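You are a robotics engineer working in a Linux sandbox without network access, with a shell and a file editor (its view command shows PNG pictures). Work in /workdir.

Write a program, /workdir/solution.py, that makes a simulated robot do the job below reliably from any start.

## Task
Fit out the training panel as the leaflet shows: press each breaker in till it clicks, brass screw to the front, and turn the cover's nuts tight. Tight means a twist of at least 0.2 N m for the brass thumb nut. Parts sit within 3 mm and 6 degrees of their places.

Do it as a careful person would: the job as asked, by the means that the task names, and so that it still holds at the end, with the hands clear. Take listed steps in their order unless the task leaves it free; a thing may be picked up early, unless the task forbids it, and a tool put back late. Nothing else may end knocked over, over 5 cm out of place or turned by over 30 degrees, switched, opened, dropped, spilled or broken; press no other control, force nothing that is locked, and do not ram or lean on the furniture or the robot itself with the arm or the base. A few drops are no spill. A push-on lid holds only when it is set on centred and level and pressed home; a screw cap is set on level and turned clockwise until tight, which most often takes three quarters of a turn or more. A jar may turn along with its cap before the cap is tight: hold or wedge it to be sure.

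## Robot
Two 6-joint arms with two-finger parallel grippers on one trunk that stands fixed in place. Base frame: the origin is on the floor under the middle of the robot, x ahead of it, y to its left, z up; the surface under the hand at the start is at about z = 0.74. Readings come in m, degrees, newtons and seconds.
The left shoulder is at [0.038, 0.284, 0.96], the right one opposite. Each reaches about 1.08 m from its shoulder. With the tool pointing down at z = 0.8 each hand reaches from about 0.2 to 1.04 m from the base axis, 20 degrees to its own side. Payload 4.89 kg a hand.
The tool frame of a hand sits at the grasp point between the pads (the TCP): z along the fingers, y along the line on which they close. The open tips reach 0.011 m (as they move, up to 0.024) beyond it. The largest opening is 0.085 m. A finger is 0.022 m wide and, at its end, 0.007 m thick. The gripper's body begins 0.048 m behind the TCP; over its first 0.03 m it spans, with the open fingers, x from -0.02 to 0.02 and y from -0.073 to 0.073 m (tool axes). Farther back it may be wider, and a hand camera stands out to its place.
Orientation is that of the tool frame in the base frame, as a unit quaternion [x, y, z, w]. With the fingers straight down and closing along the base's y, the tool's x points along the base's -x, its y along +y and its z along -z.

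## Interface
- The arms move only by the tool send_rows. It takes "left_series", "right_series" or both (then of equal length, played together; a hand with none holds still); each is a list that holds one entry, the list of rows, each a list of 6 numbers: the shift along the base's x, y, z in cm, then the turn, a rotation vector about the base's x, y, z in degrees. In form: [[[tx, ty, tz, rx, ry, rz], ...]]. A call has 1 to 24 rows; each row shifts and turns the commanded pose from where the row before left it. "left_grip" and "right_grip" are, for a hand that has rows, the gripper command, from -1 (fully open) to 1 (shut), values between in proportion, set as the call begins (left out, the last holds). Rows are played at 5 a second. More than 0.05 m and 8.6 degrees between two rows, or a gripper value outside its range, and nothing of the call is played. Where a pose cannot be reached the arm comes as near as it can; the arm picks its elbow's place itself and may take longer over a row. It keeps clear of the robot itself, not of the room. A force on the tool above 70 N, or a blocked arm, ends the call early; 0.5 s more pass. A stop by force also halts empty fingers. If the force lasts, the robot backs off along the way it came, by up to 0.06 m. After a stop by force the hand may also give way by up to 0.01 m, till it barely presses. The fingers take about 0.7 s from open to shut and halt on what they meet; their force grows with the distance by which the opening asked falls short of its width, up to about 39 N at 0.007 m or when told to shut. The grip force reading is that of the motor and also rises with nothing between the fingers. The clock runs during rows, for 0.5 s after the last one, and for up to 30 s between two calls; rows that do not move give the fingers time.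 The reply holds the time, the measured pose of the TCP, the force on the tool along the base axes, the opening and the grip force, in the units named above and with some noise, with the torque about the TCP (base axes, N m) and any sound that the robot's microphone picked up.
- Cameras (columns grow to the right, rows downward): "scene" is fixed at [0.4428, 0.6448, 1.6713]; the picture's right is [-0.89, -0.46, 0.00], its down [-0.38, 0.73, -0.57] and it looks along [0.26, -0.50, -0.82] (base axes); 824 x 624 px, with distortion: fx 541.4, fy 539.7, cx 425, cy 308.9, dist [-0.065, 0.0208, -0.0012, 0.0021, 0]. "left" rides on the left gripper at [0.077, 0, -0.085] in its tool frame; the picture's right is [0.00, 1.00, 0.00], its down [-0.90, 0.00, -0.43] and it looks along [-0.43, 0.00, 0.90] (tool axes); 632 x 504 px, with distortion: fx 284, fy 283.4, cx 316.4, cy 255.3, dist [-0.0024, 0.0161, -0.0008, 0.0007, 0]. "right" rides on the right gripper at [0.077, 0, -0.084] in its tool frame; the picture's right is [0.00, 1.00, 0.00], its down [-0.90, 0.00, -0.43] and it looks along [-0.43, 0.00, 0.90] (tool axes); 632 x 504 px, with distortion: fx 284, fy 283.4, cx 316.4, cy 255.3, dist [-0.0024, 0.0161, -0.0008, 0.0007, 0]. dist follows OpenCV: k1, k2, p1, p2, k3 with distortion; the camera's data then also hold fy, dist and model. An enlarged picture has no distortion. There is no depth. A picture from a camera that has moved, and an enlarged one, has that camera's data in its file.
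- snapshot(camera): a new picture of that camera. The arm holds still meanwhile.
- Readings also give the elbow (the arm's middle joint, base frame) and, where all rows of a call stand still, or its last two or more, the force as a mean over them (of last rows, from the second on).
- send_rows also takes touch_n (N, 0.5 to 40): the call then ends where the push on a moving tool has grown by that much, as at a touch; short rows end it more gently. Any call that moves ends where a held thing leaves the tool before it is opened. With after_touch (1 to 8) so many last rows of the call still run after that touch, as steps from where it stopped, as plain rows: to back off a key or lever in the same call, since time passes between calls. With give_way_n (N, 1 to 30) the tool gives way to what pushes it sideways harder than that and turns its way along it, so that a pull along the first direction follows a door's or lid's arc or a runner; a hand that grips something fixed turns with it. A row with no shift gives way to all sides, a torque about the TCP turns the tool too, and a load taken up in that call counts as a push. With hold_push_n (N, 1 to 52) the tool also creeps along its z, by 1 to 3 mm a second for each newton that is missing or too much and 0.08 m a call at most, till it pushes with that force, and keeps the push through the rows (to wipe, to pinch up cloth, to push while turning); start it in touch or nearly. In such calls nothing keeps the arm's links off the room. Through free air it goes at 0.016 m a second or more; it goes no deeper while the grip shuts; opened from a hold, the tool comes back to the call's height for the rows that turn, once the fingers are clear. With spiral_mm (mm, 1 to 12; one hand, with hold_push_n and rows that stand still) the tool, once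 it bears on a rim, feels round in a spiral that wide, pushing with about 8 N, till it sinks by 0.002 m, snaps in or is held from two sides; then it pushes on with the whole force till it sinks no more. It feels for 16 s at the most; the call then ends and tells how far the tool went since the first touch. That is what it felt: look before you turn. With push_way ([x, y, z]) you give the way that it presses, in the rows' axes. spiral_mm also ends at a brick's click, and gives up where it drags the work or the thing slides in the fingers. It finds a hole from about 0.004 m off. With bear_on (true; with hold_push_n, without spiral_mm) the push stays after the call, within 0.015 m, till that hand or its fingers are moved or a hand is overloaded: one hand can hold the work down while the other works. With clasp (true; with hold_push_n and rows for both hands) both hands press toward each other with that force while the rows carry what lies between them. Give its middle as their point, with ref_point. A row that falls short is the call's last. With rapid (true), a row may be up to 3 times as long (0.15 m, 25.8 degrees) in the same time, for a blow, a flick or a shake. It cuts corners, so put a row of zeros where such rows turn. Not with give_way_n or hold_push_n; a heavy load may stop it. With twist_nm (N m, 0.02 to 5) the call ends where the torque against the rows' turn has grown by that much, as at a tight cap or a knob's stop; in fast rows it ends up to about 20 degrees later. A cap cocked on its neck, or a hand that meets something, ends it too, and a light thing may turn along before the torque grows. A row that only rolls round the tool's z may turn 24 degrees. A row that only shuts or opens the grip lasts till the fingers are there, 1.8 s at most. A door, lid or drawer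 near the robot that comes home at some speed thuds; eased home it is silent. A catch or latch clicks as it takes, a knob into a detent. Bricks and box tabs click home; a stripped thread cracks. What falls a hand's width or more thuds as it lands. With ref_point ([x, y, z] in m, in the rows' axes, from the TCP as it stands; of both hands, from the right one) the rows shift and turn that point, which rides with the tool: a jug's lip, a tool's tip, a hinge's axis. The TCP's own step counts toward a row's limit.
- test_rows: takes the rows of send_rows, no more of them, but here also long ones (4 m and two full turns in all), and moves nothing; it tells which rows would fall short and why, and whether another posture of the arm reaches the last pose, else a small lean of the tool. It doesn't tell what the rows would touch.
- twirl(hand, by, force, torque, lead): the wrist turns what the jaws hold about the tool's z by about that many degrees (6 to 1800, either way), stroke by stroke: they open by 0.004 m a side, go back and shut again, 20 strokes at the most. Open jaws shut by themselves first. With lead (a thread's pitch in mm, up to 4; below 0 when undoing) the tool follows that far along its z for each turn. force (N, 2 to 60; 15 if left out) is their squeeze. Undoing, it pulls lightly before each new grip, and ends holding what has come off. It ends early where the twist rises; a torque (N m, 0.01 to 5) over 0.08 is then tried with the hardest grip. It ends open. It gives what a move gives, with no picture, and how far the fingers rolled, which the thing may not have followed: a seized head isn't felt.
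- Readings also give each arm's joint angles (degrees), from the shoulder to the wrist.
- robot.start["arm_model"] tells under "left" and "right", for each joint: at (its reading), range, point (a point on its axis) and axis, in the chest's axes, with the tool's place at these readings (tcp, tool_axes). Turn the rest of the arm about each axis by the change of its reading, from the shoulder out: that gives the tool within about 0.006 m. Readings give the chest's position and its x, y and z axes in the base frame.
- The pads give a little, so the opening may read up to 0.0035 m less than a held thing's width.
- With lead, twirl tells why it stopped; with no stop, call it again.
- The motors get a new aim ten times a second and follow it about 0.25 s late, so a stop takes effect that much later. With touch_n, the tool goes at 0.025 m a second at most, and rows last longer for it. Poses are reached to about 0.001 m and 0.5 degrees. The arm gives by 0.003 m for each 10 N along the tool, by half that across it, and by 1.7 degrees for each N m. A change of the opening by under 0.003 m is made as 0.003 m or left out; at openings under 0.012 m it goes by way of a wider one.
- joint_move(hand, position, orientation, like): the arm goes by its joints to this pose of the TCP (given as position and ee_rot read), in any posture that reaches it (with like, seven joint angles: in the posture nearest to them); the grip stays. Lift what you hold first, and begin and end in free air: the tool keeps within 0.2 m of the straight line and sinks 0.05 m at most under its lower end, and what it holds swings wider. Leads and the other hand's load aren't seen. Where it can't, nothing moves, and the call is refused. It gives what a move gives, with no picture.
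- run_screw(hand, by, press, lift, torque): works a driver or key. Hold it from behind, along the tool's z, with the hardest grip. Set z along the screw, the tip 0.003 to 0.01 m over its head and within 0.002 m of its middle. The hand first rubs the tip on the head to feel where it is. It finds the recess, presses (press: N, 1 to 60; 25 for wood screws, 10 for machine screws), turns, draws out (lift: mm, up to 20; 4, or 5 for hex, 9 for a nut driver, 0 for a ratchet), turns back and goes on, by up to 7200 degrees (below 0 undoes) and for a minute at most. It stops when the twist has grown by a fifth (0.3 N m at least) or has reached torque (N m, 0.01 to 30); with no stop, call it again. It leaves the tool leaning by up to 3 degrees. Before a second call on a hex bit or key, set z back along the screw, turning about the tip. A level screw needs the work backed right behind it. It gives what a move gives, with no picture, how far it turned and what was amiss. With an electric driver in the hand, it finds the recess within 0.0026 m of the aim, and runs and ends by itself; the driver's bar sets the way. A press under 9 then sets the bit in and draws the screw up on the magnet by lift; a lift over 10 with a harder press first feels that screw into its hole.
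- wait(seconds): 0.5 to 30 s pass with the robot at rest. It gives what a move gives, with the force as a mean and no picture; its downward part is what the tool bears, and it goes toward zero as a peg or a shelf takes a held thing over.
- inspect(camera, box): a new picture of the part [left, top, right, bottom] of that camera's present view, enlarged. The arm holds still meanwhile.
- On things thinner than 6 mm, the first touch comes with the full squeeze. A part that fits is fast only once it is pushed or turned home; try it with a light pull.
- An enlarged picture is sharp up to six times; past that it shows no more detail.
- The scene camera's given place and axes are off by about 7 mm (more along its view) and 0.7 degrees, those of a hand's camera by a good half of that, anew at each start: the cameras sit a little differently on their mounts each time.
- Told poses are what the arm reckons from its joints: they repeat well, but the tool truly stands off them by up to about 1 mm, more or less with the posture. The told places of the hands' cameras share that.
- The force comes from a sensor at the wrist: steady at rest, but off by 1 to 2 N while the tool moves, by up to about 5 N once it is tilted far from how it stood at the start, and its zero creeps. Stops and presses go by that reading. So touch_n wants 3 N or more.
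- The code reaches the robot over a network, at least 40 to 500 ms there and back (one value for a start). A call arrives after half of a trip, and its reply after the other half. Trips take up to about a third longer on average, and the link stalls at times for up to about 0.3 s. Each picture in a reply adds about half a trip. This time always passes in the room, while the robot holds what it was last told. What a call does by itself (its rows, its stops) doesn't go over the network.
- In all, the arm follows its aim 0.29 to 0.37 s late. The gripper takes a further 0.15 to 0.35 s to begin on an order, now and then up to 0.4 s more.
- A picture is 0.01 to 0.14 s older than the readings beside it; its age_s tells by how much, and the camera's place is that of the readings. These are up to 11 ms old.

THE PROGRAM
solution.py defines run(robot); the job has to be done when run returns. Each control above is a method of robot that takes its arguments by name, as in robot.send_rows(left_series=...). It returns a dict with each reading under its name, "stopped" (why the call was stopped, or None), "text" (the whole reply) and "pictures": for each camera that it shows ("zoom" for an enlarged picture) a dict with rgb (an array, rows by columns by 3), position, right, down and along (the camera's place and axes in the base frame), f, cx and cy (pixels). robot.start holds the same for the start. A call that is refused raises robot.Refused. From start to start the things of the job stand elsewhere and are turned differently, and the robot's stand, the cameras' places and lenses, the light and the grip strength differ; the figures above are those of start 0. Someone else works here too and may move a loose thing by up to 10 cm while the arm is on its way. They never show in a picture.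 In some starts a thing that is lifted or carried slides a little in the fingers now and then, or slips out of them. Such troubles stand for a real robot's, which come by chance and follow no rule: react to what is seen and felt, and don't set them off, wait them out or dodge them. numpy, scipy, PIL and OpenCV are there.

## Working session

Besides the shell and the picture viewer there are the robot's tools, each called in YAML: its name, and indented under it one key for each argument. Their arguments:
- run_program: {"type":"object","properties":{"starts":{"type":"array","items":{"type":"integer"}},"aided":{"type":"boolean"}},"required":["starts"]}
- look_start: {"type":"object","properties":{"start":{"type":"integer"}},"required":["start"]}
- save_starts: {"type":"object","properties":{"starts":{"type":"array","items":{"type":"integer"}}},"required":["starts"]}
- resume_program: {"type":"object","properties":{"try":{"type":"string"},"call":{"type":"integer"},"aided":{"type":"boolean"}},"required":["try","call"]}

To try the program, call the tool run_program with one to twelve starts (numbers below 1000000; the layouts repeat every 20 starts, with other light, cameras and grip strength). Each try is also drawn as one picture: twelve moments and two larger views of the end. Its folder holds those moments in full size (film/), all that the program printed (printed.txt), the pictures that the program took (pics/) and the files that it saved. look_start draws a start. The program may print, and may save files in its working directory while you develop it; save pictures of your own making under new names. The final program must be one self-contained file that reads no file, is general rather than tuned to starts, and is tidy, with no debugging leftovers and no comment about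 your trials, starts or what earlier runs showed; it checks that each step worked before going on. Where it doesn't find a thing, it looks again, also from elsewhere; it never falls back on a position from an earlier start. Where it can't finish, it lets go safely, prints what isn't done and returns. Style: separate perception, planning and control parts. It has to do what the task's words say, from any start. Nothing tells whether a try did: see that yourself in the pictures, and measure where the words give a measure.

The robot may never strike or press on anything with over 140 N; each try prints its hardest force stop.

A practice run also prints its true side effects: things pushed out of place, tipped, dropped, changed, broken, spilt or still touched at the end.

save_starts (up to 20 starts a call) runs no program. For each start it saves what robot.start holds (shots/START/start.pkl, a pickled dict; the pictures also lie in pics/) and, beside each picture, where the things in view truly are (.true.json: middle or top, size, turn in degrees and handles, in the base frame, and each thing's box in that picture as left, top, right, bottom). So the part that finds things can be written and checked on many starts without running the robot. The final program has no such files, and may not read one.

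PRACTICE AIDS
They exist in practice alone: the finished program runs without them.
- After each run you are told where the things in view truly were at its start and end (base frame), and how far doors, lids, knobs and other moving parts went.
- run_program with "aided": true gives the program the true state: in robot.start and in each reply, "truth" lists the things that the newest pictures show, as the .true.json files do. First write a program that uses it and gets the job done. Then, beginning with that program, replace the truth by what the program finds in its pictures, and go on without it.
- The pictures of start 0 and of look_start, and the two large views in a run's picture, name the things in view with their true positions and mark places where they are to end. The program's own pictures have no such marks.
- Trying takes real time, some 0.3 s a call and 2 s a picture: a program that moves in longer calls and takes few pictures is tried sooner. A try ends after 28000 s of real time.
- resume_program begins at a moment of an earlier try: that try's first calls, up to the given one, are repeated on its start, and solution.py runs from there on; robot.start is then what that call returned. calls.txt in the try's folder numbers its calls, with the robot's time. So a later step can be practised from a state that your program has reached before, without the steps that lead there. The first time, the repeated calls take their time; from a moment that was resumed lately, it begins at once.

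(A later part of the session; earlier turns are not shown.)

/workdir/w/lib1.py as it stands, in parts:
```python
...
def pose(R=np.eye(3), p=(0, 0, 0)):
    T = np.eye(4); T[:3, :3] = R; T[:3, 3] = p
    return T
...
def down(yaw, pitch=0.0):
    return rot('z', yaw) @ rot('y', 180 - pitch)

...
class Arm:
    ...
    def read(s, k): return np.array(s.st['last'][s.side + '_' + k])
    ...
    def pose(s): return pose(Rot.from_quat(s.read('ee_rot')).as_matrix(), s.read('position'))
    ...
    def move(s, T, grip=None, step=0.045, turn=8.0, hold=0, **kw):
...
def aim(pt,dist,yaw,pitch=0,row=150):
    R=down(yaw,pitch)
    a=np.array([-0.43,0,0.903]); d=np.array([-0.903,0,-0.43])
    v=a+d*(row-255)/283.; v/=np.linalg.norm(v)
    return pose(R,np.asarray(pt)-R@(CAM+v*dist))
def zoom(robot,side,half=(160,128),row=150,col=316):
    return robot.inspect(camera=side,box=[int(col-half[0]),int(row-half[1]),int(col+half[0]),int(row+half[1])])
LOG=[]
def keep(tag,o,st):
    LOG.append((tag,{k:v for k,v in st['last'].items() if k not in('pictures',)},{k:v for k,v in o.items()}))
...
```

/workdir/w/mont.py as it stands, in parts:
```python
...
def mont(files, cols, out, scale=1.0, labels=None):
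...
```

```bash
cd /workdir && cat w/meas.py w/ba.py w/col.py w/mont.py; python3 - <<'E'
import re
t=open('w/layouts.txt').read().split('--- ')[1:]
for b in t:
    L=b.split('\n')
    print(L[0], [' '.join(l.split()) [:90] for l in L[1:] if 'training' in l or re.search(r'\] -?[\d.]+ [1-9]\d* 0',l)])
E
```

```text
import sys; sys.path.insert(0,'/workdir/w')
exec(open('/workdir/src/a_geometry.py').read()); exec(open('/workdir/src/b_shape.py').read())
import ba, pickle
from mont import mont
np.set_printoptions(suppress=True,precision=3,linewidth=150)
XL=ba.p6(np.r_[np.array([0.06,-0.88,-3.0])*MM,np.radians([-0.24,0.82,-0.34])])
XR=ba.p6(np.r_[np.array([0.0,0,0])*MM,np.radians([0,0,0])])
def proj(v,P): 
    q=carry(inverse(v['cam']),P); return q[:,:2]/q[:,2:]*v['f']+v['c']
def match(v,P,D,r):
    uv=proj(v,P); t=proj(v,P+D)-uv; L=np.linalg.norm(t,axis=1); n=np.c_[-t[:,1],t[:,0]]/L[:,None]
    s=np.arange(-r-1,r+1.01,0.5)
    G=uv[:,None,None]+s[None,:,None,None]*n[:,None,None]+np.linspace(-1,1,5)[None,None,:,None]*t[:,None,None]
    im=cv2.GaussianBlur(v['rgb'].astype(np.float32),(0,0),0.6)
    G=G.astype(np.float32).reshape(len(P),-1,2)
    pr=cv2.remap(im,G[...,0],G[...,1],cv2.INTER_LINEAR).reshape(len(P),len(s),5,3).mean(2)
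    g=np.linalg.norm(pr[:,2:]-pr[:,:-2],axis=2)/(pr[:,1:-1].mean(2)+20); s=s[1:-1]
    pk=(g[:,1:-1]>g[:,:-2])&(g[:,1:-1]>=g[:,2:])
    sc=np.where(pk,g[:,1:-1]/(g[:,1:-1]+0.08)*np.exp(-(s[1:-1]/r)**2),0)
    k=sc.argmax(1)+1; i=np.arange(len(P)); a,b,c=g[i,k-1],g[i,k],g[i,k+1]
    off=s[k]+0.25*(a-c)/np.minimum(a-2*b+c,-1e-9)
    ok=(sc.max(1)>0.25)&(uv[:,0]>5)&(uv[:,1]>5)&(uv[:,0]<626)&(uv[:,1]<498)&(L>0.15)
    return uv+off[:,None]*n,n,ok,sc.max(1)
def owner(shape,P):
    out=[]
    for p in P:
        best=None
        for j,s in enumerate(shape.solids):
            m=(s.low+s.high)/2; h=(s.high-s.low)/2; d=np.abs(p-m)
            if s.round: on=abs(np.hypot(d[0],d[1])-h[0])<1e-7 and d[2]<=h[2]+1e-7
            else: on=(np.abs(d-h)<1e-7).sum()>=2 and (d<=h+1e-7).all()
            if on: best=(j,(p-s.low)/np.maximum(s.high-s.low,1e-12))
        out.append(best)
    return np.array([o[0] for o in out]),np.array([o[1] for o in out])
def measure(make,par,insts,V,radii=(8,6,4,3,2,2),fixed=(),spacing=4*MM,free=(0,1,2,5),camshift=False):
    """insts: list of poses"""
    names=[k for k in par if k not in fixed]; par=dict(par); insts=list(insts)
    for r in radii:
        sh=Shape(make(**par),spacing); obs=[]
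        for a,T in enumerate(insts):
            for b,v in enumerate(V):
                P,D=sh.edges(carry(inverse(T),v['cam'][:3,3]))
                W=carry(T,P); vis=np.ones(len(P),bool)
                for c,T2 in enumerate(insts):
                    if c!=a: vis&=~sh.hides(carry(inverse(T2),W),carry(inverse(T2),v['cam'][:3,3]),1*MM)
                P,D,W=P[vis],D[vis],W[vis]
                if not len(P): continue
                e,n,ok,w=match(v,W,D@T[:3,:3].T,r)
                if ok.sum()<3: continue
                j,fr=owner(sh,P[ok]); obs.append((a,b,j,fr,e[ok],n[ok],w[ok]))
        nf=len(free); N=len(names)
        def unpack(x):
            p=dict(par); p.update(zip(names,x[:N])); Ts=[]
            for a,T in enumerate(insts):
                st=np.zeros(6); st[list(free)]=x[N+a*nf:N+a*nf+nf]; st*=[MM,MM,MM,0.01,0.01,0.01]; Ts.append(nudged(T,st,T[:3,3]))
            return p,Ts,x[N+len(insts)*nf:].reshape(-1,2)
        def res(x):
            p,Ts,cs=unpack(x); so=make(**p); lo=np.array([s.low for s in so]); hi=np.array([s.high for s in so]); out=[]
            for a,b,j,fr,e,n,w in obs:
                out.append(((proj(V[b],carry(Ts[a],lo[j]+fr*(hi[j]-lo[j])))+cs[b]-e)*n).sum(1)*w)
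            return np.concatenate(out+[(x[:N]-x0[:N])*0.3,x[N:N+len(insts)*nf]*0.3,cs.ravel()*2])
        x0=np.r_[[par[k] for k in names],np.zeros(nf*len(insts)+2*len(V))]
        s=least_squares(res,x0,loss='cauchy',f_scale=r/6,max_nfev=12)
        par,insts,cs=unpack(s.x)
    print('med',np.median(np.abs(s.fun)).round(3),{k:round(float(v),2) for k,v in par.items()})
    for T in insts: print('  ',T[:3,3]*1000,yaw_of(T).round(2))
    return par,insts
def overlay(v,items,sc=2):
    im=cv2.resize(v['rgb'][...,::-1],None,fx=sc,fy=sc,interpolation=cv2.INTER_CUBIC)
    for sh,T in items:
        P,D=sh.edges(carry(inverse(T),v['cam'][:3,3]))
        a=(proj(v,carry(T,P-D*0.6))+0.5)*sc-0.5; b=(proj(v,carry(T,P+D*0.6))+0.5)*sc-0.5
        for p,q in zip(a,b): cv2.line(im,tuple((p*16).astype(int).tolist()),tuple((q*16).astype(int).tolist()),(255,0,255),1,cv2.LINE_AA,4)
    return im[::-1,::-1]
def getV(tags):
    V=ba.views(tags)
    for v in V: v['cam']=v['C']@(XL if v['side']=='left' else XR)
    return V
def panel(L,W,zb,rim,zr,zf,wi,wo,zw,dv,zd,ex,cy,ch,cw,px,py,pr,zp,sy,sr,tr,zt,n1,n2,ny,g1,g2,gy,nr,zn,l0,l1,ly,lh):
    s=[Solid(span(0,L),span(0,W),(0,zb),'grey')]
    for k in (1,-1):
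        s+=[Solid(span(0,L),span(k*(W-rim/2),rim/2),(zb,zr),'grey'),Solid(span(k*(L-rim/2),rim/2),span(0,W),(zb,zr),'grey')]
        s+=[Solid(span(0,ex),span(k*(wi+wo)/2,(wo-wi)/2),(zb,zw),'dark')]
        s+=[cylinder(0,k*sy,sr,(zb,zp),'grey'),cylinder(0,k*sy,tr,(zp,zt),'grey')]
        s+=[cylinder(k*px,j*py,pr,(zb,zp),'grey') for j in (1,-1)]
    s+=[Solid(span(0,ex),span(0,wi),(zb,zf),'dark')]
    s+=[Solid(span(28*k+14,dv),span(0,wi),(zf,zd),'dark') for k in range(-6,6) if k!=-5]
    s+=[Solid(span(28*k,cw),span(cy,ch),(zf,zf),'copper') for k in range(-5,6) if k]
    s+=[cylinder(x,y,nr,(zb,zn),'grey') for x,y in ((n1,ny),(n2,ny),(g1,gy),(g2,gy))]
    s+=[Solid((l0,l1),span(ly,lh),(zb,zb),'yellow')]
    return s
PP=dict(L=166,W=80,zb=6,rim=3,zr=12,zf=9,wi=39,wo=42,zw=20,dv=1,zd=19,ex=156,cy=17,ch=13,cw=5,px=156,py=70,pr=4,zp=56,sy=60,sr=7,tr=3,zt=73,n1=-130,n2=-30,ny=60,g1=42,g2=126,gy=-60,nr=3,zn=18,l0=-140,l1=-20,ly=-60,lh=8)
PAN=frame(turn(EZ,-90),[0.625,0.0705,0.74])
if __name__=='__main__':
    V=getV(['panel','panelc'])
    sh=Shape(panel(**PP))
    mont([overlay(V[i],[(sh,PAN)],1.5) for i in (0,8,11,13)],2,'a.png')
from lib1 import *
from scipy.optimize import least_squares
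from scipy import ndimage as ndi
np.set_printoptions(suppress=True,precision=4,linewidth=150)
LG=pickle.load(open('../runs/006_start3/log.pkl','rb'))
MOUNT=pose(np.array([[0,1,0],[-0.9026,0,-0.4305],[-0.4305,0,0.9026]]).T,[0.077,0,-0.0843])
MOUNT[:3,:3]=Rot.from_matrix(MOUNT[:3,:3]).as_matrix()
def views(tags):
    out=[]
    for tag,d,o in LG:
        if tag not in tags: continue
        s='right' if tag in('brk','panelR') else 'left'
        p=list(o['pictures'].values())[0]
        C=pose(Rot.from_matrix(np.array([p['right'],p['down'],p['along']]).T).as_matrix(),p['position'])
        T=pose(Rot.from_quat(d[s+'_ee_rot']).as_matrix(),d[s+'_position'])
        out.append(dict(C=C,T=T,f=p['f'],c=np.array([p['cx'],p['cy']]),rgb=p['rgb'],side=s))
    return out
def proj(v,C,P):
    q=apply(inv(C),P); return q[:,:2]/q[:,2:]*v['f']+v['c']
def p6(x): return pose(Rot.from_rotvec(x[3:6]).as_matrix(),x[:3])
PAN=pose(rot('z',-90),[0.625,0.07,0.74])
def corners(v):
    im=v['rgb'].astype(np.float32); g=im[...,0]-im[...,2]
    hsv=cv2.cvtColor(v['rgb'],cv2.COLOR_RGB2HSV)
    m=((hsv[...,0]<20)&(hsv[...,1]>90)&(hsv[...,2]>70)).astype(np.uint8)
    n,lab,stt,cen=cv2.connectedComponentsWithStats(m)
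    out=[]
    gr=cv2.GaussianBlur(im[...,0],(0,0),0.7)
    for k in range(1,n):
        if stt[k,4]<100: continue
        cs=cv2.findContours((lab==k).astype(np.uint8),cv2.RETR_EXTERNAL,cv2.CHAIN_APPROX_NONE)[0][0]
        ap=cv2.approxPolyDP(cs,3,True)[:,0].astype(float)
        if len(ap)!=4: continue
        lines=[]
        for a,b in zip(ap,np.roll(ap,-1,0)):
            t=np.linspace(0.2,0.8,12); P=a+t[:,None]*(b-a); d=(b-a)/np.linalg.norm(b-a); nn=np.array([-d[1],d[0]])
            s=np.arange(-3,3.01,0.25); Q=P[:,None]+s[None,:,None]*nn
            pr=ndi.map_coordinates(gr,[Q[...,1],Q[...,0]],order=1); gd=np.abs(np.diff(pr,axis=1))**2
            off=(gd*(s[1:]+s[:-1])/2).sum(1)/gd.sum(1); E=P+off[:,None]*nn
            c=E.mean(0); u=np.linalg.svd(E-c)[2][1]; lines.append((u,u@c))
        out.append(np.array([np.linalg.solve([lines[i-1][0],lines[i][0]],[lines[i-1][1],lines[i][1]]) for i in range(4)]))
    return out
def model(w=0.01,y0=0.007,y1=0.033,z=0.008,p=0.028):
    return np.array([[(k*p+a*w/2,y,z) for a,y in((-1,y0),(1,y0),(1,y1),(-1,y1))] for k in(-5,-4,-3,-2,-1,1,2,3,4,5)])
if __name__=='__main__':
  for tags in (['panel','panelc'],['panelR']):
    V=views(tags); obs=[]
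    M=model()
    for i,v in enumerate(V):
        pr=proj(v,v['C'],apply(PAN,M.reshape(-1,3))).reshape(-1,4,2)
        for q in corners(v):
            k=np.argmin(np.linalg.norm(pr.mean(1)-q.mean(0),axis=1)); sh=q.mean(0)-pr[k].mean(0)
            if np.linalg.norm(sh)>25: continue
            o=[np.argmin(np.linalg.norm(q-sh-c,axis=1)) for c in pr[k]]
            if len(set(o))==4 and np.abs(q[o]-sh-pr[k]).max()<5: obs.append((i,k,q[o]))
    print(len(obs))
    for mode in 'CT':
      for pix in (0,0.5):
        def res(x):
            P=PAN@p6(np.r_[x[6:9],0,0,x[9]]); M=model(x[10],0.02-x[11]/2,0.02+x[11]/2,0.008,x[12]); r=[]
            for i,k,q in obs:
                v=V[i]; C=(v['C']@inv(MOUNT) if mode=='C' else v['T'])@MOUNT@p6(x[:6])
                r.append((proj(v,C,apply(P,M[k]))-q-pix).ravel())
            return np.concatenate(r)
        s=least_squares(res,np.r_[np.zeros(10),0.01,0.026,0.028],loss='soft_l1',f_scale=0.5,x_scale=0.001)
        r=res(s.x).reshape(-1,4,2)
        print(mode,pix,'rms',np.sqrt((r**2).mean()).round(3),'cam',s.x[:3]*1000,np.degrees(s.x[3:6]),'panel',s.x[6:9]*1000,np.degrees(s.x[9]).round(2),s.x[10:]*1000)
        if pix==0: print([r[[o[0]==i for o in obs]].mean((0,1)).round(1).tolist() for i in range(len(V))])
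from meas import *
import json
rows={}
for i in range(20):
    d=pickle.load(open(f'../shots/{i}/start.pkl','rb')); th={}
    for c in ['scene','left','right']:
        for t in json.load(open(f'../shots/{i}/pics/000_{c}.true.json'))['things']: th[(t['name'],tuple(t['centre']))]=t
    for c in ('left','right'):
        p=d['pictures'][c]; v=dict(cam=frame(np.array([p['right'],p['down'],p['along']]).T,p['position']),f=p['f'],c=np.array([p['cx'],p['cy']]))
        im=p['rgb'].astype(float); px=im[70:300].reshape(-1,3)
        ok=(px.max(1)-px.min(1)<0.3*px.max(1))&(px.mean(1)>50); ref=np.median(px[ok],0)
        rows.setdefault('ref',[]).append(ref)
        def add(k,T,pts):
            for q in proj(v,carry(T,np.array(pts)*MM)):
                x,y=np.round(q).astype(int)
                if 3<x<628 and 3<y<300: rows.setdefault(k,[]).append(np.median(im[y-1:y+2,x-1:x+2].reshape(-1,3),0)/ref)
        for t in th.values():
            if t['tilt']: continue
            T=frame(turn(EZ,t['yaw']),[*t['centre'][:2],t['foot_top_z'][0]]); n=t['name']
            if n=='training panel':
                add('copper',T,[(28*k,17,10) for k in (-4,-2,2,4)]); add('tray',T,[(28*k,-15,10) for k in (-4,-2,2,4)]); add('label',T,[(-80,-60,8),(-50,-60,8)]); add('pgrey',T,[(80,60,8)])
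            elif n=='panel cover': add('cover',T,[(x,y,3) for x in (-100,100) for y in (-50,50)])
            elif n=='brass thumb nut': add('nut',T,[(6,0,21),(-6,0,21),(0,6,21)])
            elif n=='neutral bar': add('white',T,[(47,0,10),(-47,0,10),(0,0,20)])
            elif n=='ground bar': add('green',T,[(42,0,10),(-42,0,10)]); add('strip',T,[(0,0,25)])
            elif n=='breaker board': add('wood',T,[(x,y,9) for x,y in ((0,0),(60,0),(-60,0))])
            elif 'breaker' in n: add(n[:7],T,[(0,29,45),(0,0,61)])
for k,a in rows.items():
    a=np.array(a)
    if k=='ref': print(k,np.percentile(a.mean(1),[0,50,100]),np.percentile(a[:,0]/a[:,2],[0,50,100]),np.percentile(a[:,1]/a[:,2],[0,50,100])); continue
    hsv=cv2.cvtColor(a[None].astype(np.float32),cv2.COLOR_RGB2HSV)[0]; hsv[:,0]=(hsv[:,0]+60)%360-60
    print(k.ljust(8),len(a),'H',np.percentile(hsv[:,0],[10,25,50,75,90]).round(),'S',np.percentile(hsv[:,1],[10,25,50,75,90]).round(2),'V',np.percentile(hsv[:,2],[10,25,50,75,90]).round(2))
mont([cv2.imread(f'../shots/{i}/pics/000_{c}.png')[:400][::-1,::-1] for i,c in zip(range(4,16),['left','right']*6)],4,'a.png',scale=0.65)
import cv2, numpy as np, sys
def mont(files, cols, out, scale=1.0, labels=None):
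    ims=[cv2.imread(f) if isinstance(f,str) else f for f in files]
    h=max(i.shape[0] for i in ims); w=max(i.shape[1] for i in ims)
    rows=(len(ims)+cols-1)//cols
    M=np.zeros((rows*h,cols*w,3),np.uint8)
    for k,i in enumerate(ims):
        i=i.copy()
        if labels: cv2.putText(i,str(labels[k]),(5,25),cv2.FONT_HERSHEY_SIMPLEX,0.8,(0,255,255),2)
        M[(k//cols)*h:(k//cols)*h+i.shape[0],(k%cols)*w:(k%cols)*w+i.shape[1]]=i
    if scale!=1: M=cv2.resize(M,None,fx=scale,fy=scale,interpolation=cv2.INTER_AREA if scale<1 else cv2.INTER_CUBIC)
    cv2.imwrite(out,M)
0 ['training panel [0.78, 0.126, 0.776] [0.332, 0.16, 0.073] 38.0 0 0.74', 'ground fault b [0.834, -0.355, 0.761] [0.025, 0.076, 0.068] -134.0 90 0.749', 'twenty amp bre [0.749, -0.135, 0.761] [0.025, 0.076, 0.068] -81.0 90 0.749']
1 ['training panel [0.684, 0.116, 0.776] [0.332, 0.16, 0.073] -83.0 0 0.74', 'fifteen amp br [0.743, -0.258, 0.761] [0.025, 0.076, 0.068] -97.0 90 0.749', 'fifteen amp br [0.642, -0.317, 0.761] [0.025, 0.076, 0.068] -93.0 90 0.749']
2 ['training panel [0.618, 0.06, 0.776] [0.332, 0.16, 0.073] -91.0 0 0.74', 'fifteen amp br [0.605, -0.389, 0.761] [0.025, 0.076, 0.068] 179.0 90 0.749']
3 ['training panel [0.625, 0.07, 0.776] [0.332, 0.16, 0.073] -90.0 0 0.74', 'main breaker [0.691, -0.199, 0.775] [0.053, 0.076, 0.068] 152.0 90 0.749', 'ground fault b [0.707, -0.397, 0.761] [0.025, 0.076, 0.068] 152.0 90 0.749']
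4 ['training panel [0.67, -0.008, 0.776] [0.332, 0.16, 0.073] -8.0 0 0.74', 'ground bar [0.651, 0.201, 0.758] [0.098, 0.016, 0.026] 161.0 14 0.74']
5 ['training panel [0.563, -0.03, 0.776] [0.332, 0.16, 0.073] 161.0 0 0.74', 'fifteen amp br [0.518, -0.438, 0.761] [0.025, 0.076, 0.068] -105.0 90 0.749']
6 ['training panel [0.736, 0.071, 0.776] [0.332, 0.16, 0.073] 73.0 0 0.74', 'ground fault b [0.825, -0.407, 0.761] [0.025, 0.076, 0.068] -114.0 90 0.749', 'fifteen amp br [0.724, -0.419, 0.761] [0.025, 0.076, 0.068] -162.0 90 0.749']
7 ['training panel [0.641, -0.017, 0.776] [0.332, 0.16, 0.073] 3.0 0 0.74']
8 ['training panel [0.7, 0.062, 0.776] [0.332, 0.16, 0.073] -95.0 0 0.74']
9 ['training panel [0.668, 0.083, 0.776] [0.332, 0.16, 0.073] -93.0 0 0.74', 'twenty amp bre [0.62, -0.149, 0.761] [0.025, 0.076, 0.068] 95.0 90 0.749']
10 ['training panel [0.601, 0.066, 0.776] [0.332, 0.16, 0.073] 153.0 0 0.74', 'fifteen amp br [0.691, -0.295, 0.761] [0.025, 0.076, 0.068] 84.0 90 0.749', 'twenty amp bre [0.585, -0.135, 0.761] [0.025, 0.076, 0.068] 87.0 90 0.749']
11 ['training panel [0.768, 0.028, 0.776] [0.332, 0.16, 0.073] -88.0 0 0.74']
12 ['training panel [0.613, 0.06, 0.776] [0.332, 0.16, 0.073] 84.0 0 0.74']
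13 ['training panel [0.617, -0.034, 0.776] [0.332, 0.16, 0.073] -94.0 0 0.74', 'fifteen amp br [0.511, -0.48, 0.761] [0.025, 0.076, 0.068] -116.0 90 0.749']
14 ['training panel [0.748, 0.068, 0.776] [0.332, 0.16, 0.073] -88.0 0 0.74', 'ground fault b [0.873, -0.378, 0.761] [0.025, 0.076, 0.068] 20.0 90 0.749']
15 ['training panel [0.606, 0.019, 0.776] [0.332, 0.16, 0.073] 127.0 0 0.74', 'ground bar [0.511, 0.252, 0.76] [0.098, 0.016, 0.026] -178.0 8 0.74', 'twenty amp bre [0.561, -0.402, 0.761] [0.025, 0.076, 0.068] -108.0 90 0.749']
16 ['training panel [0.733, -0.018, 0.776] [0.332, 0.16, 0.073] -91.0 0 0.74', 'main breaker [0.837, -0.296, 0.775] [0.053, 0.076, 0.068] -27.0 90 0.749']
17 ['training panel [0.673, -0.081, 0.776] [0.332, 0.16, 0.073] -19.0 0 0.74']
18 ['training panel [0.712, 0.091, 0.776] [0.332, 0.16, 0.073] 7.0 0 0.74']
19 ['training panel [0.759, 0.061, 0.776] [0.332, 0.16, 0.073] -94.0 0 0.74']
```

View /workdir/start0/pics/000_scene.png

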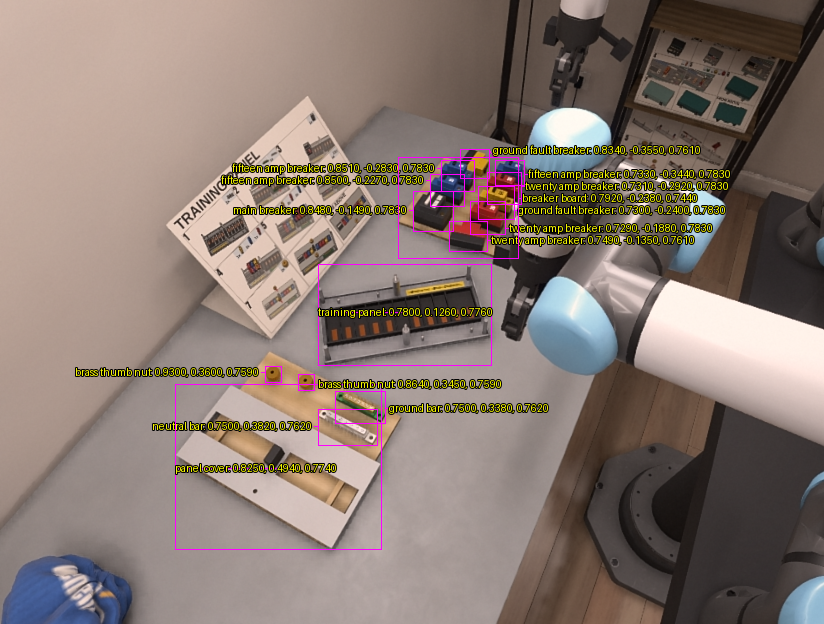

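```bash
cd /workdir/w && python3 - <<'E'
import pickle,cv2,numpy as np
from mont import mont
L=pickle.load(open('../runs/003_start3/log.pkl','rb'))
print([ (e[0]) for e in L])
ims=[list(e[-1]['pictures'].values())[0]['rgb'][...,::-1] for e in L if 'leaf' in e[0]]
print(len(ims))
mont([i[::-1,::-1].copy() for i in ims[:2]],2,'a.png',scale=1.3)
L=pickle.load(open('../runs/007_start3/log.pkl','rb'))
print([ (e[0]) for e in L])
mont([list(e[-1]['pictures'].values())[0]['rgb'][...,::-1] for e in L[:8]],4,'b.png',scale=0.7)
E
cat ../shots/0/pics/000_scene.true.json | head -c 1200
```

```text
['leaf', 'panel', 'panel', 'panel', 'panel', 'panel', 'panel', 'panel', 'panelc', 'panelc', 'panelc', 'panelc', 'bars', 'bars', 'bars', 'bars', 'nuts', 'nuts', 'cover', 'cover', 'cover', 'brk', 'brk', 'brk', 'brk', 'brk']
1
['bar', 'bardone', 'brk', 'brkdone', 'cover', 'coverdone', 'nut', 'twirl', 'twirl', 'twirl', 'nutdone']
{"time_s": 0.0, "things": [{"name": "training panel", "centre": [0.78, 0.126, 0.776], "size": [0.332, 0.16, 0.073], "yaw": 38.0, "tilt": 0, "foot_top_z": [0.74, 0.813], "box": [318, 264, 491, 365]}, {"name": "neutral bar", "centre": [0.75, 0.382, 0.762], "size": [0.114, 0.016, 0.026], "yaw": 0.0, "tilt": 0, "foot_top_z": [0.749, 0.775], "box": [318, 409, 377, 445]}, {"name": "ground bar", "centre": [0.75, 0.338, 0.762], "size": [0.098, 0.016, 0.026], "yaw": 0.0, "tilt": 0, "foot_top_z": [0.749, 0.775], "box": [335, 391, 385, 423]}, {"name": "panel cover", "centre": [0.825, 0.494, 0.774], "size": [0.328, 0.156, 0.033], "yaw": 0.0, "tilt": 0, "foot_top_z": [0.758, 0.791], "box": [175, 384, 381, 549]}, {"name": "main breaker", "centre": [0.848, -0.149, 0.783], "size": [0.053, 0.076, 0.068], "yaw": -89.0, "tilt": 0, "foot_top_z": [0.749, 0.817], "box": [413, 191, 453, 231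]}, {"name": "twenty amp breaker", "centre": [0.729, -0.188, 0.783], "size": [0.025, 0.076, 0.068], "yaw": -89.0, "tilt": 0, "foot_top_z": [0.749, 0.817], "box": [470, 201, 505, 234]}, {"name": "fifteen amp breaker", "centre": [0.851, -0.283, 0.783], "size": [0.025, 0.076, 0.068], "yaw": -89.0, "tilt": 0, "foot_top_z":
```

View /workdir/w/a.png

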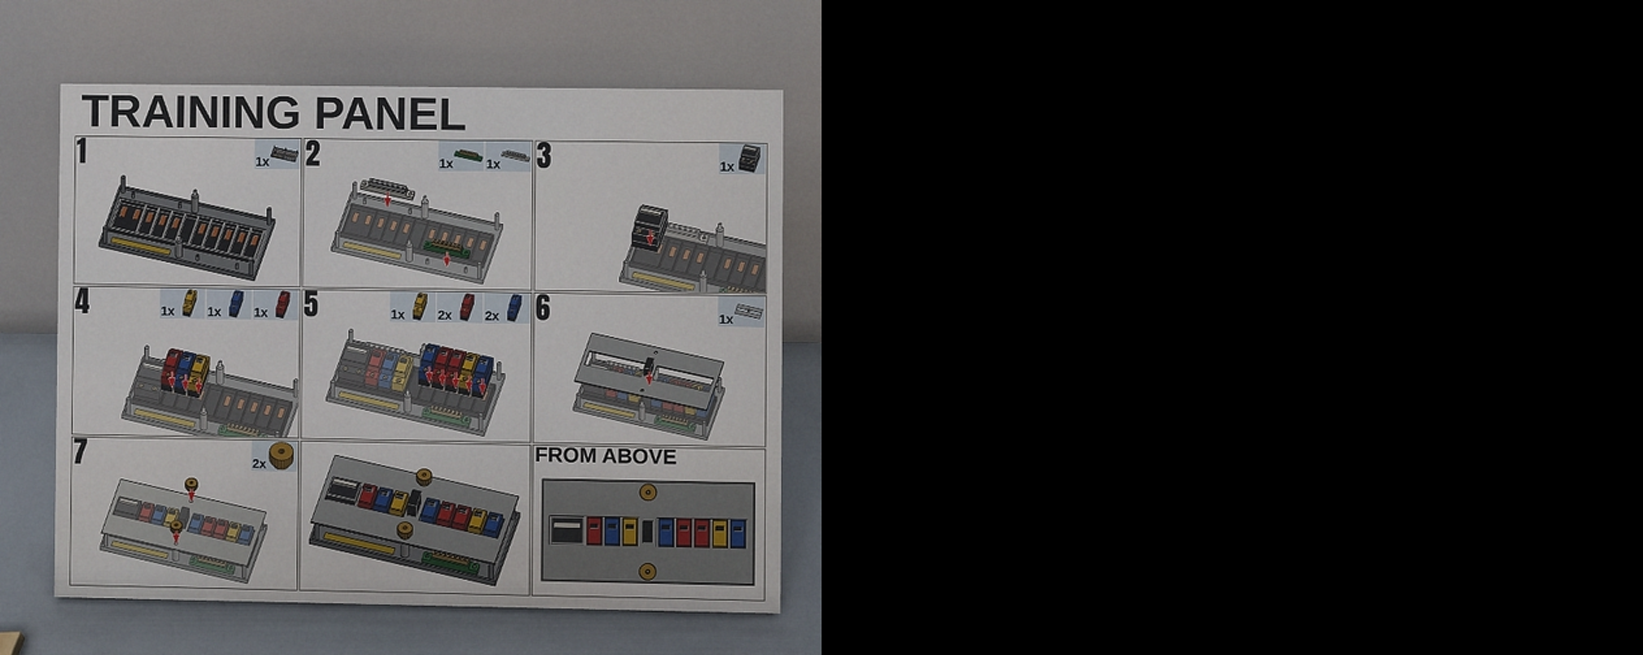

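View /workdir/w/b.png

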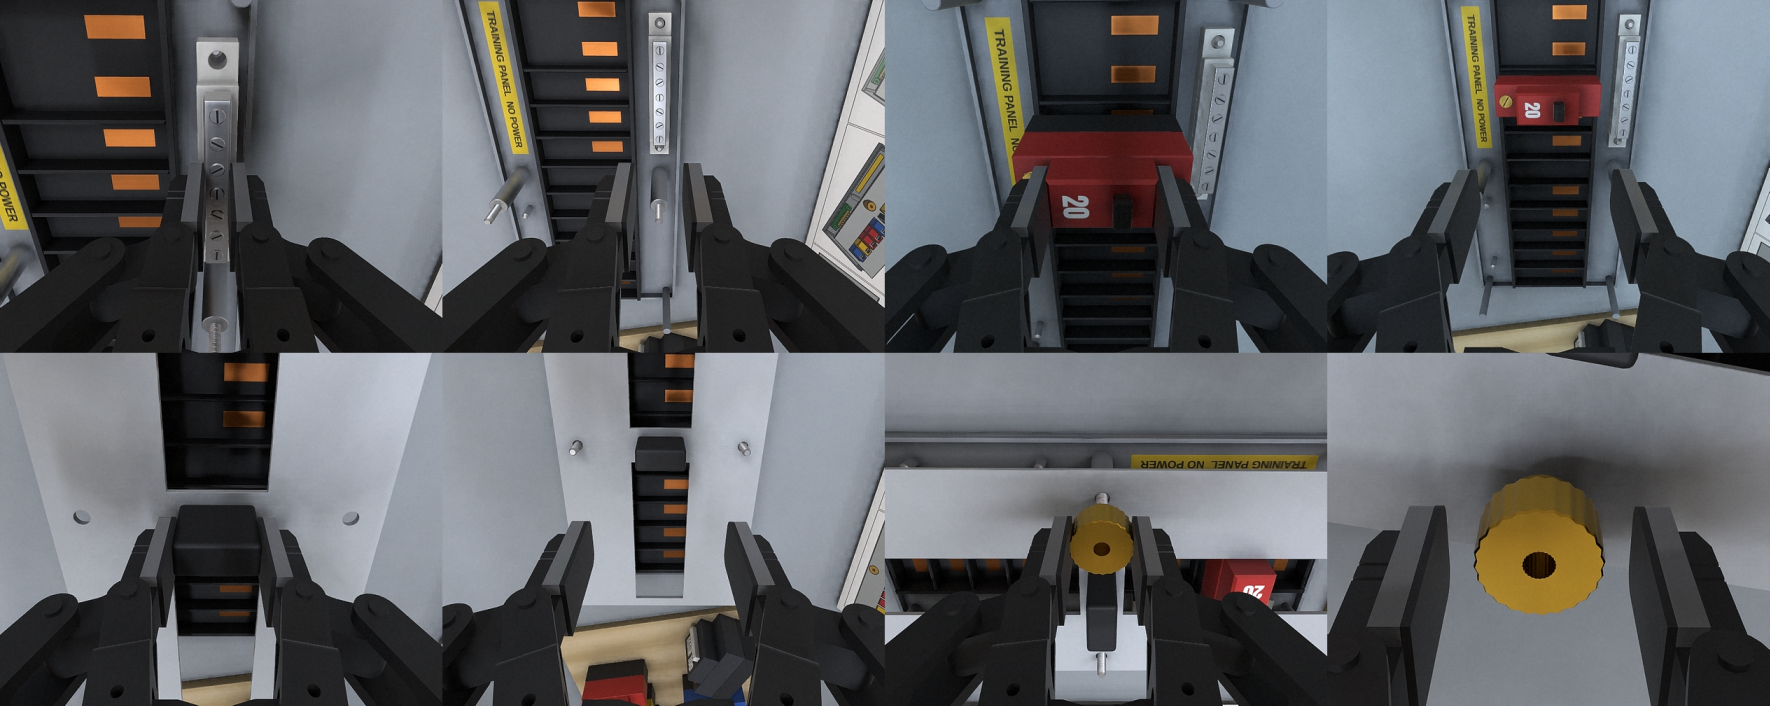

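```bash
cd /workdir/w && python3 - <<'E'
import pickle,cv2,numpy as np
from mont import mont
L=pickle.load(open('../runs/006_start3/log.pkl','rb'))
print([ (e[0]) for e in L])
g=lambda t:[list(e[-1]['pictures'].values())[0]['rgb'][...,::-1] for e in L if e[0]==t]
mont(g('brk')[:3]+g('bars')[:1]+g('nuts')[:1]+g('cover')[:1],3,'a.png',scale=0.95)
E
grep -v "^ *$" ../runs/007_start3/printed.txt | cut -c1-260 | sed -n '1,200p' | grep -E "push|touch|twirl|want" | cut -c1-200 | head -40; ls ../runs/007_start3
```

```text
['panel', 'panel', 'panel', 'panel', 'panel', 'panel', 'panel', 'panel', 'panel', 'panel', 'panelc', 'panelc', 'panelc', 'panelc', 'bars', 'bars', 'bars', 'bars', 'nuts', 'nuts', 'cover', 'cover', 'cover', 'cover', 'coverc', 'coverc', 'fingers', 'fingers', 'fingers', 'brk', 'brk', 'brk', 'brk', 'brk', 'brk', 'panelR', 'panelR', 'panelR', 'panelR', 'panelR', 'panelR']
bar touch 19.4 pos [-81.81  62.21  61.2 ] F [ 0.   0.4 -1. ] T [-0.05  0.06  0.01] 0.01 44.0 stopped in row 7 (left hand): the force on the tool changed by as much as was asked; the commanded pose now
  want z 48.99215163828886
bar push 20.7 pos [-81.91  62.21  60.1 ] F [ 0.1  0.1 -0.6] T [-0.01  0.04  0.01] 0.01 43.6 None [] []
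bar push 22.1 pos [-81.71  62.11  58.9 ] F [-0.1  0.3 -0.6] T [-0.04 -0.02  0.03] 0.01 44.2 None [] []
bar push 23.4 pos [-81.71  62.11  58.7 ] F [-0.2  0.1 -0.5] T [-0.02 -0.04  0.02] 0.01 43.5 None [] []
brk touch 55.0 pos [-84.     0.42  81.4 ] F [ 0.3 -0.2  0.5] T [ 0.02 -0.02  0.01] 0.042 43.2 stopped in row 15 (right hand): the force on the tool changed by as much as was asked; the commanded pose 
  want z 79.92706919908358
brk push 56.3 pos [-84.     0.42  81.4 ] F [ 0.1 -0.1  2.5] T [-0.02  0.01  0.02] 0.042 43.0 None [] []
brk push 57.7 pos [-84.1    0.52  81.3 ] F [-0.3 -0.2  4.5] T [-0.04  0.    0.03] 0.042 43.6 None [] []
brk push 59.0 pos [-84.1    0.52  81.3 ] F [-0.2 -0.5  4.4] T [0.   0.01 0.04] 0.042 43.7 None [] []
brk push 60.3 pos [-84.1    0.62  81.3 ] F [-0.5 -0.8  6.3] T [-0.03  0.04  0.05] 0.042 43.2 None [] []
brk push 61.7 pos [-84.2    0.72  81.3 ] F [-1.  -1.1  8.3] T [-0.07  0.04  0.06] 0.042 43.7 None [] []
brk push 63.0 pos [-84.     0.52  81.2 ] F [-0.1 -0.4  9.7] T [-0.02 -0.02  0.05] 0.042 43.6 None [] []
brk push 64.3 pos [-84.2    0.82  81.2 ] F [-1.6 -1.6 11.9] T [-0.07  0.02  0.06] 0.042 43.7 None [] []
brk push 65.7 pos [-84.1    0.72  81.2 ] F [-0.6 -0.8 13.5] T [-0.1   0.02  0.05] 0.042 43.9 None [] []
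brk push 67.0 pos [-84.     0.72  81.1 ] F [-0.6 -1.1 15.5] T [-0.07  0.06  0.05] 0.042 43.7 None [] []
brk push 68.3 pos [-83.6    0.62  80.1 ] F [-0.9 -1.7 16.1] T [-0.15  0.12  0.05] 0.042 43.5 None ['heard: snap'] ['heard']
brk push 69.7 pos [-83.6    0.62  80.1 ] F [-2.9 -5.4 18.3] T [-0.12  0.1   0.06] 0.042 43.6 None [] []
brk push 71.0 pos [-83.6    0.72  80.1 ] F [-3.2 -5.9 20.1] T [-0.13  0.11  0.05] 0.042 43.6 None [] []
cover touch 103.6 pos [-0.3 -0.3 94.2] F [-0.3 -0.2 -0.8] T [ 0.03 -0.21  0.01] 0.034 43.9 stopped in row 15 (left hand): the force on the tool changed by as much as was asked; the commanded pose now 
  want z 90.37871938950015
cover push 105.0 pos [-0.1 -0.1 94.1] F [ 0.9  0.3 -0.8] T [-0.34 -0.12  0.08] 0.034 43.6 None [] []
cover push 106.4 pos [ 0.   0.1 94.1] F [-1.2  0.5  3.6] T [-0.11 -0.29  0.  ] 0.034 44.2 None [] []
nut touch 134.9 pos [ -0.39 -61.9   98.2 ] F [ 0.9 -0.2  0.3] T [ 0.   -0.01  0.01] 0.026 43.5 stopped in row 11 (left hand): the force on the tool changed by as much as was asked; the commanded pose 
  want z 91.03472626391749
twirl 201.6 pos [  0.11 -62.6   96.7 ] F [ 0.3 -0.2  0.4] T [0.02 0.06 0.01] 0.0388 0.0 None ['fingers rolled: 1070.0', 'strokes: 7'] ['fingers rolled', 'strokes']
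twirl 266.0 pos [ -0.29 -62.4   94.1 ] F [ 0.2 -0.1  0.4] T [0.03 0.04 0.02] 0.0388 0.0 None ['fingers rolled: 900.0', 'strokes: 6'] ['fingers rolled', 'strokes']
twirl 302.3 pos [  0.01 -61.5   93.3 ] F [ 0.7 -0.3  0.3] T [0.03 0.1  0.01] 0.0384 0.0 the twist at the wrist rose to the torque asked for ['fingers rolled: 239.0', 'strokes: 4', 'stopped: the twist 
calls.txt
film
film.png
log.pkl
pics
printed.txt
solution.py
```

View /workdir/w/a.png

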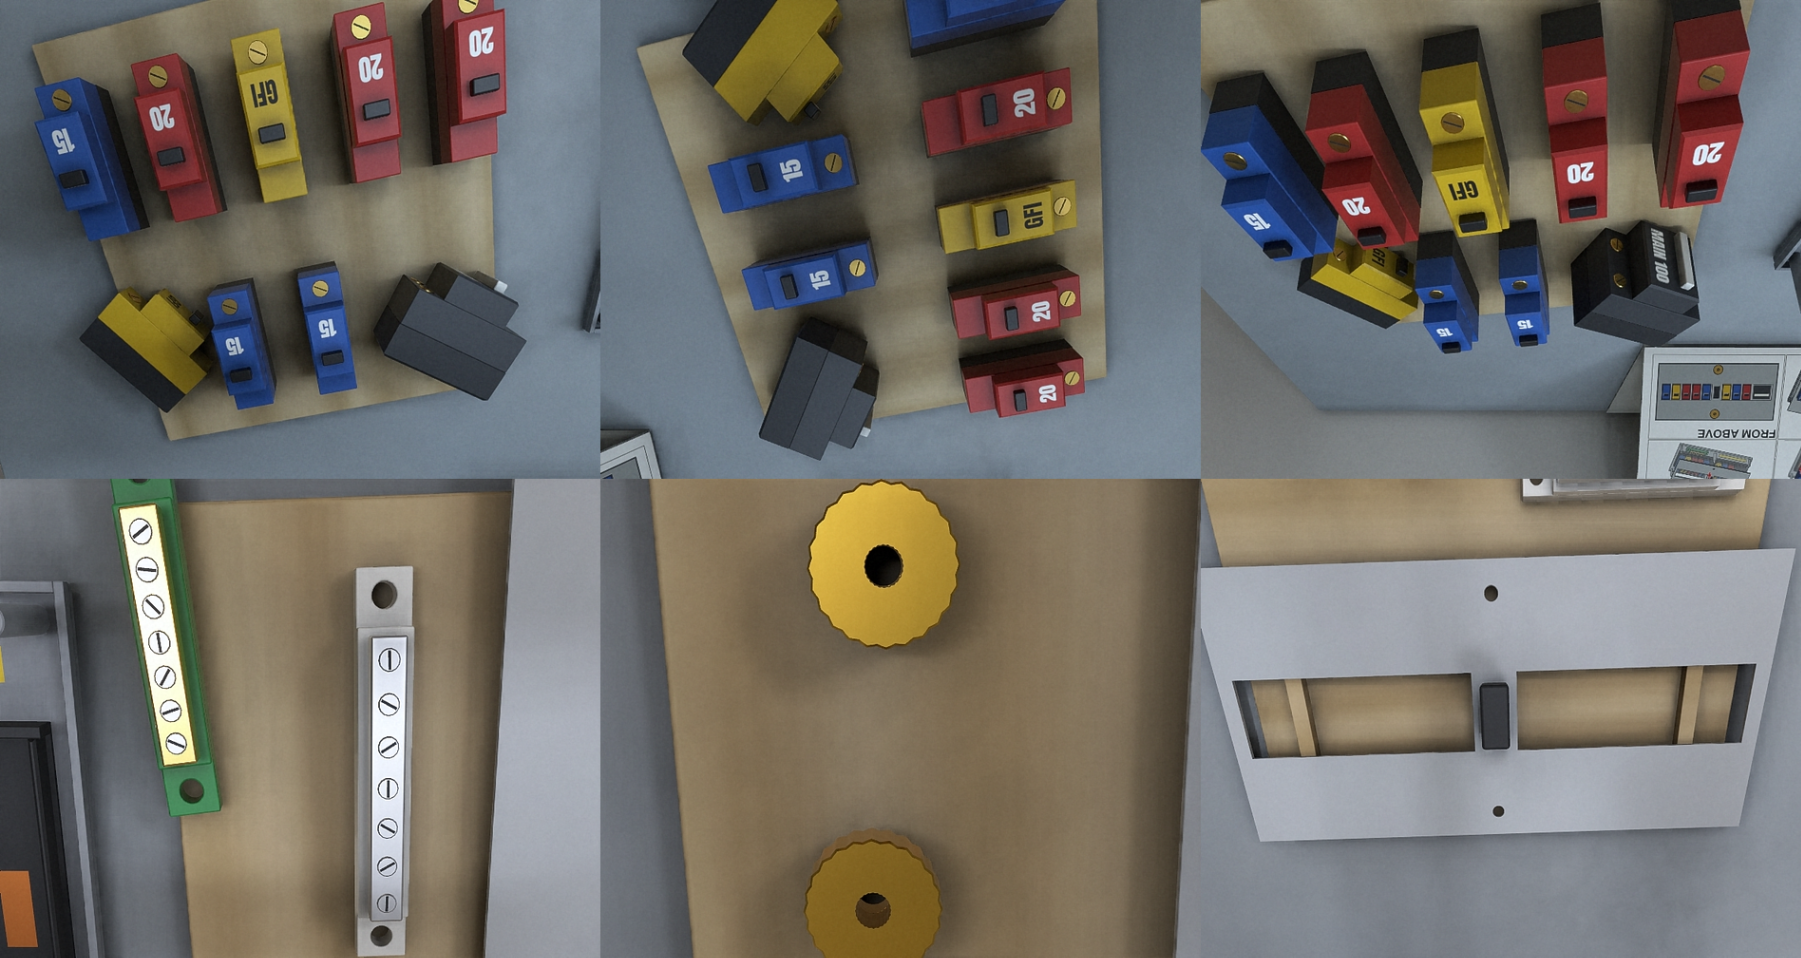

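```bash
cd /workdir && cat > w/e5.py <<'E'
def run(robot):
    st={'last':robot.start}
    L=Arm(robot,'left',st); R=Arm(robot,'right',st)
    seen={}
    def note(o):
        for t in o.get('truth') or []: seen[(t['name'],tuple(np.round(t['centre'],2)))]=t
    def pic(A,tag,half=190,row=152):
        o=zoom(robot,A.side,(half,half*.797),row); note(o); keep(tag+'_'+A.side,o,st)
    def go(A,T):
        try: A.move(T,hold=1); return True
        except ValueError: return False
    note(robot.start)
    PR=pose(down(0),[0.40,-0.50,1.08]); PL=pose(down(0),[0.40,0.55,1.08])
    go(L,PL)
    for x,y in ((0.47,-0.36),(0.68,-0.36),(0.68,-0.08),(0.47,-0.08)):
        go(R,pose(down(0),[x+0.077,y,1.08])); pic(R,'survey')
    go(R,PR)
    for x,y in ((0.47,0.38),(0.68,0.38),(0.68,0.10),(0.47,0.10)):
        go(L,pose(down(0),[x+0.077,y,1.08])); pic(L,'survey')
    go(L,aim([0.95,0.03,0.86],0.55,0,50,152)); pic(L,'leafwide')
    leaf=[t for k,t in seen.items() if 'leaflet' in k[0]][0]
    pan=[t for k,t in seen.items() if 'training' in k[0]][0]
    go(L,aim(leaf['centre'],0.40,leaf['yaw']+90,35,152)); pic(L,'leaf')
    c=[*pan['centre'][:2],0.755]
    for A,P in ((L,PL),(R,PR)):
        for yaw,lean,d in ((0,30,0.32),(70,25,0.3),(110,0,0.24),(0,0,0.33),(-110,0,0.24),(-70,25,0.3)):
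            T=aim(c,d,yaw,lean,152)
            if go(A,T): pic(A,'cal')
        go(A,pose(A.pose[:3,:3],A.pose[:3,3]+[0,0,0.08])); go(A,P)
    pickle.dump((LOG,list(seen.values()),{k:v for k,v in robot.start.items() if k!='pictures'}),open('log.pkl','wb'))
E
cat w/lib1.py w/e5.py > solution.py
```

```text
(no output)
```

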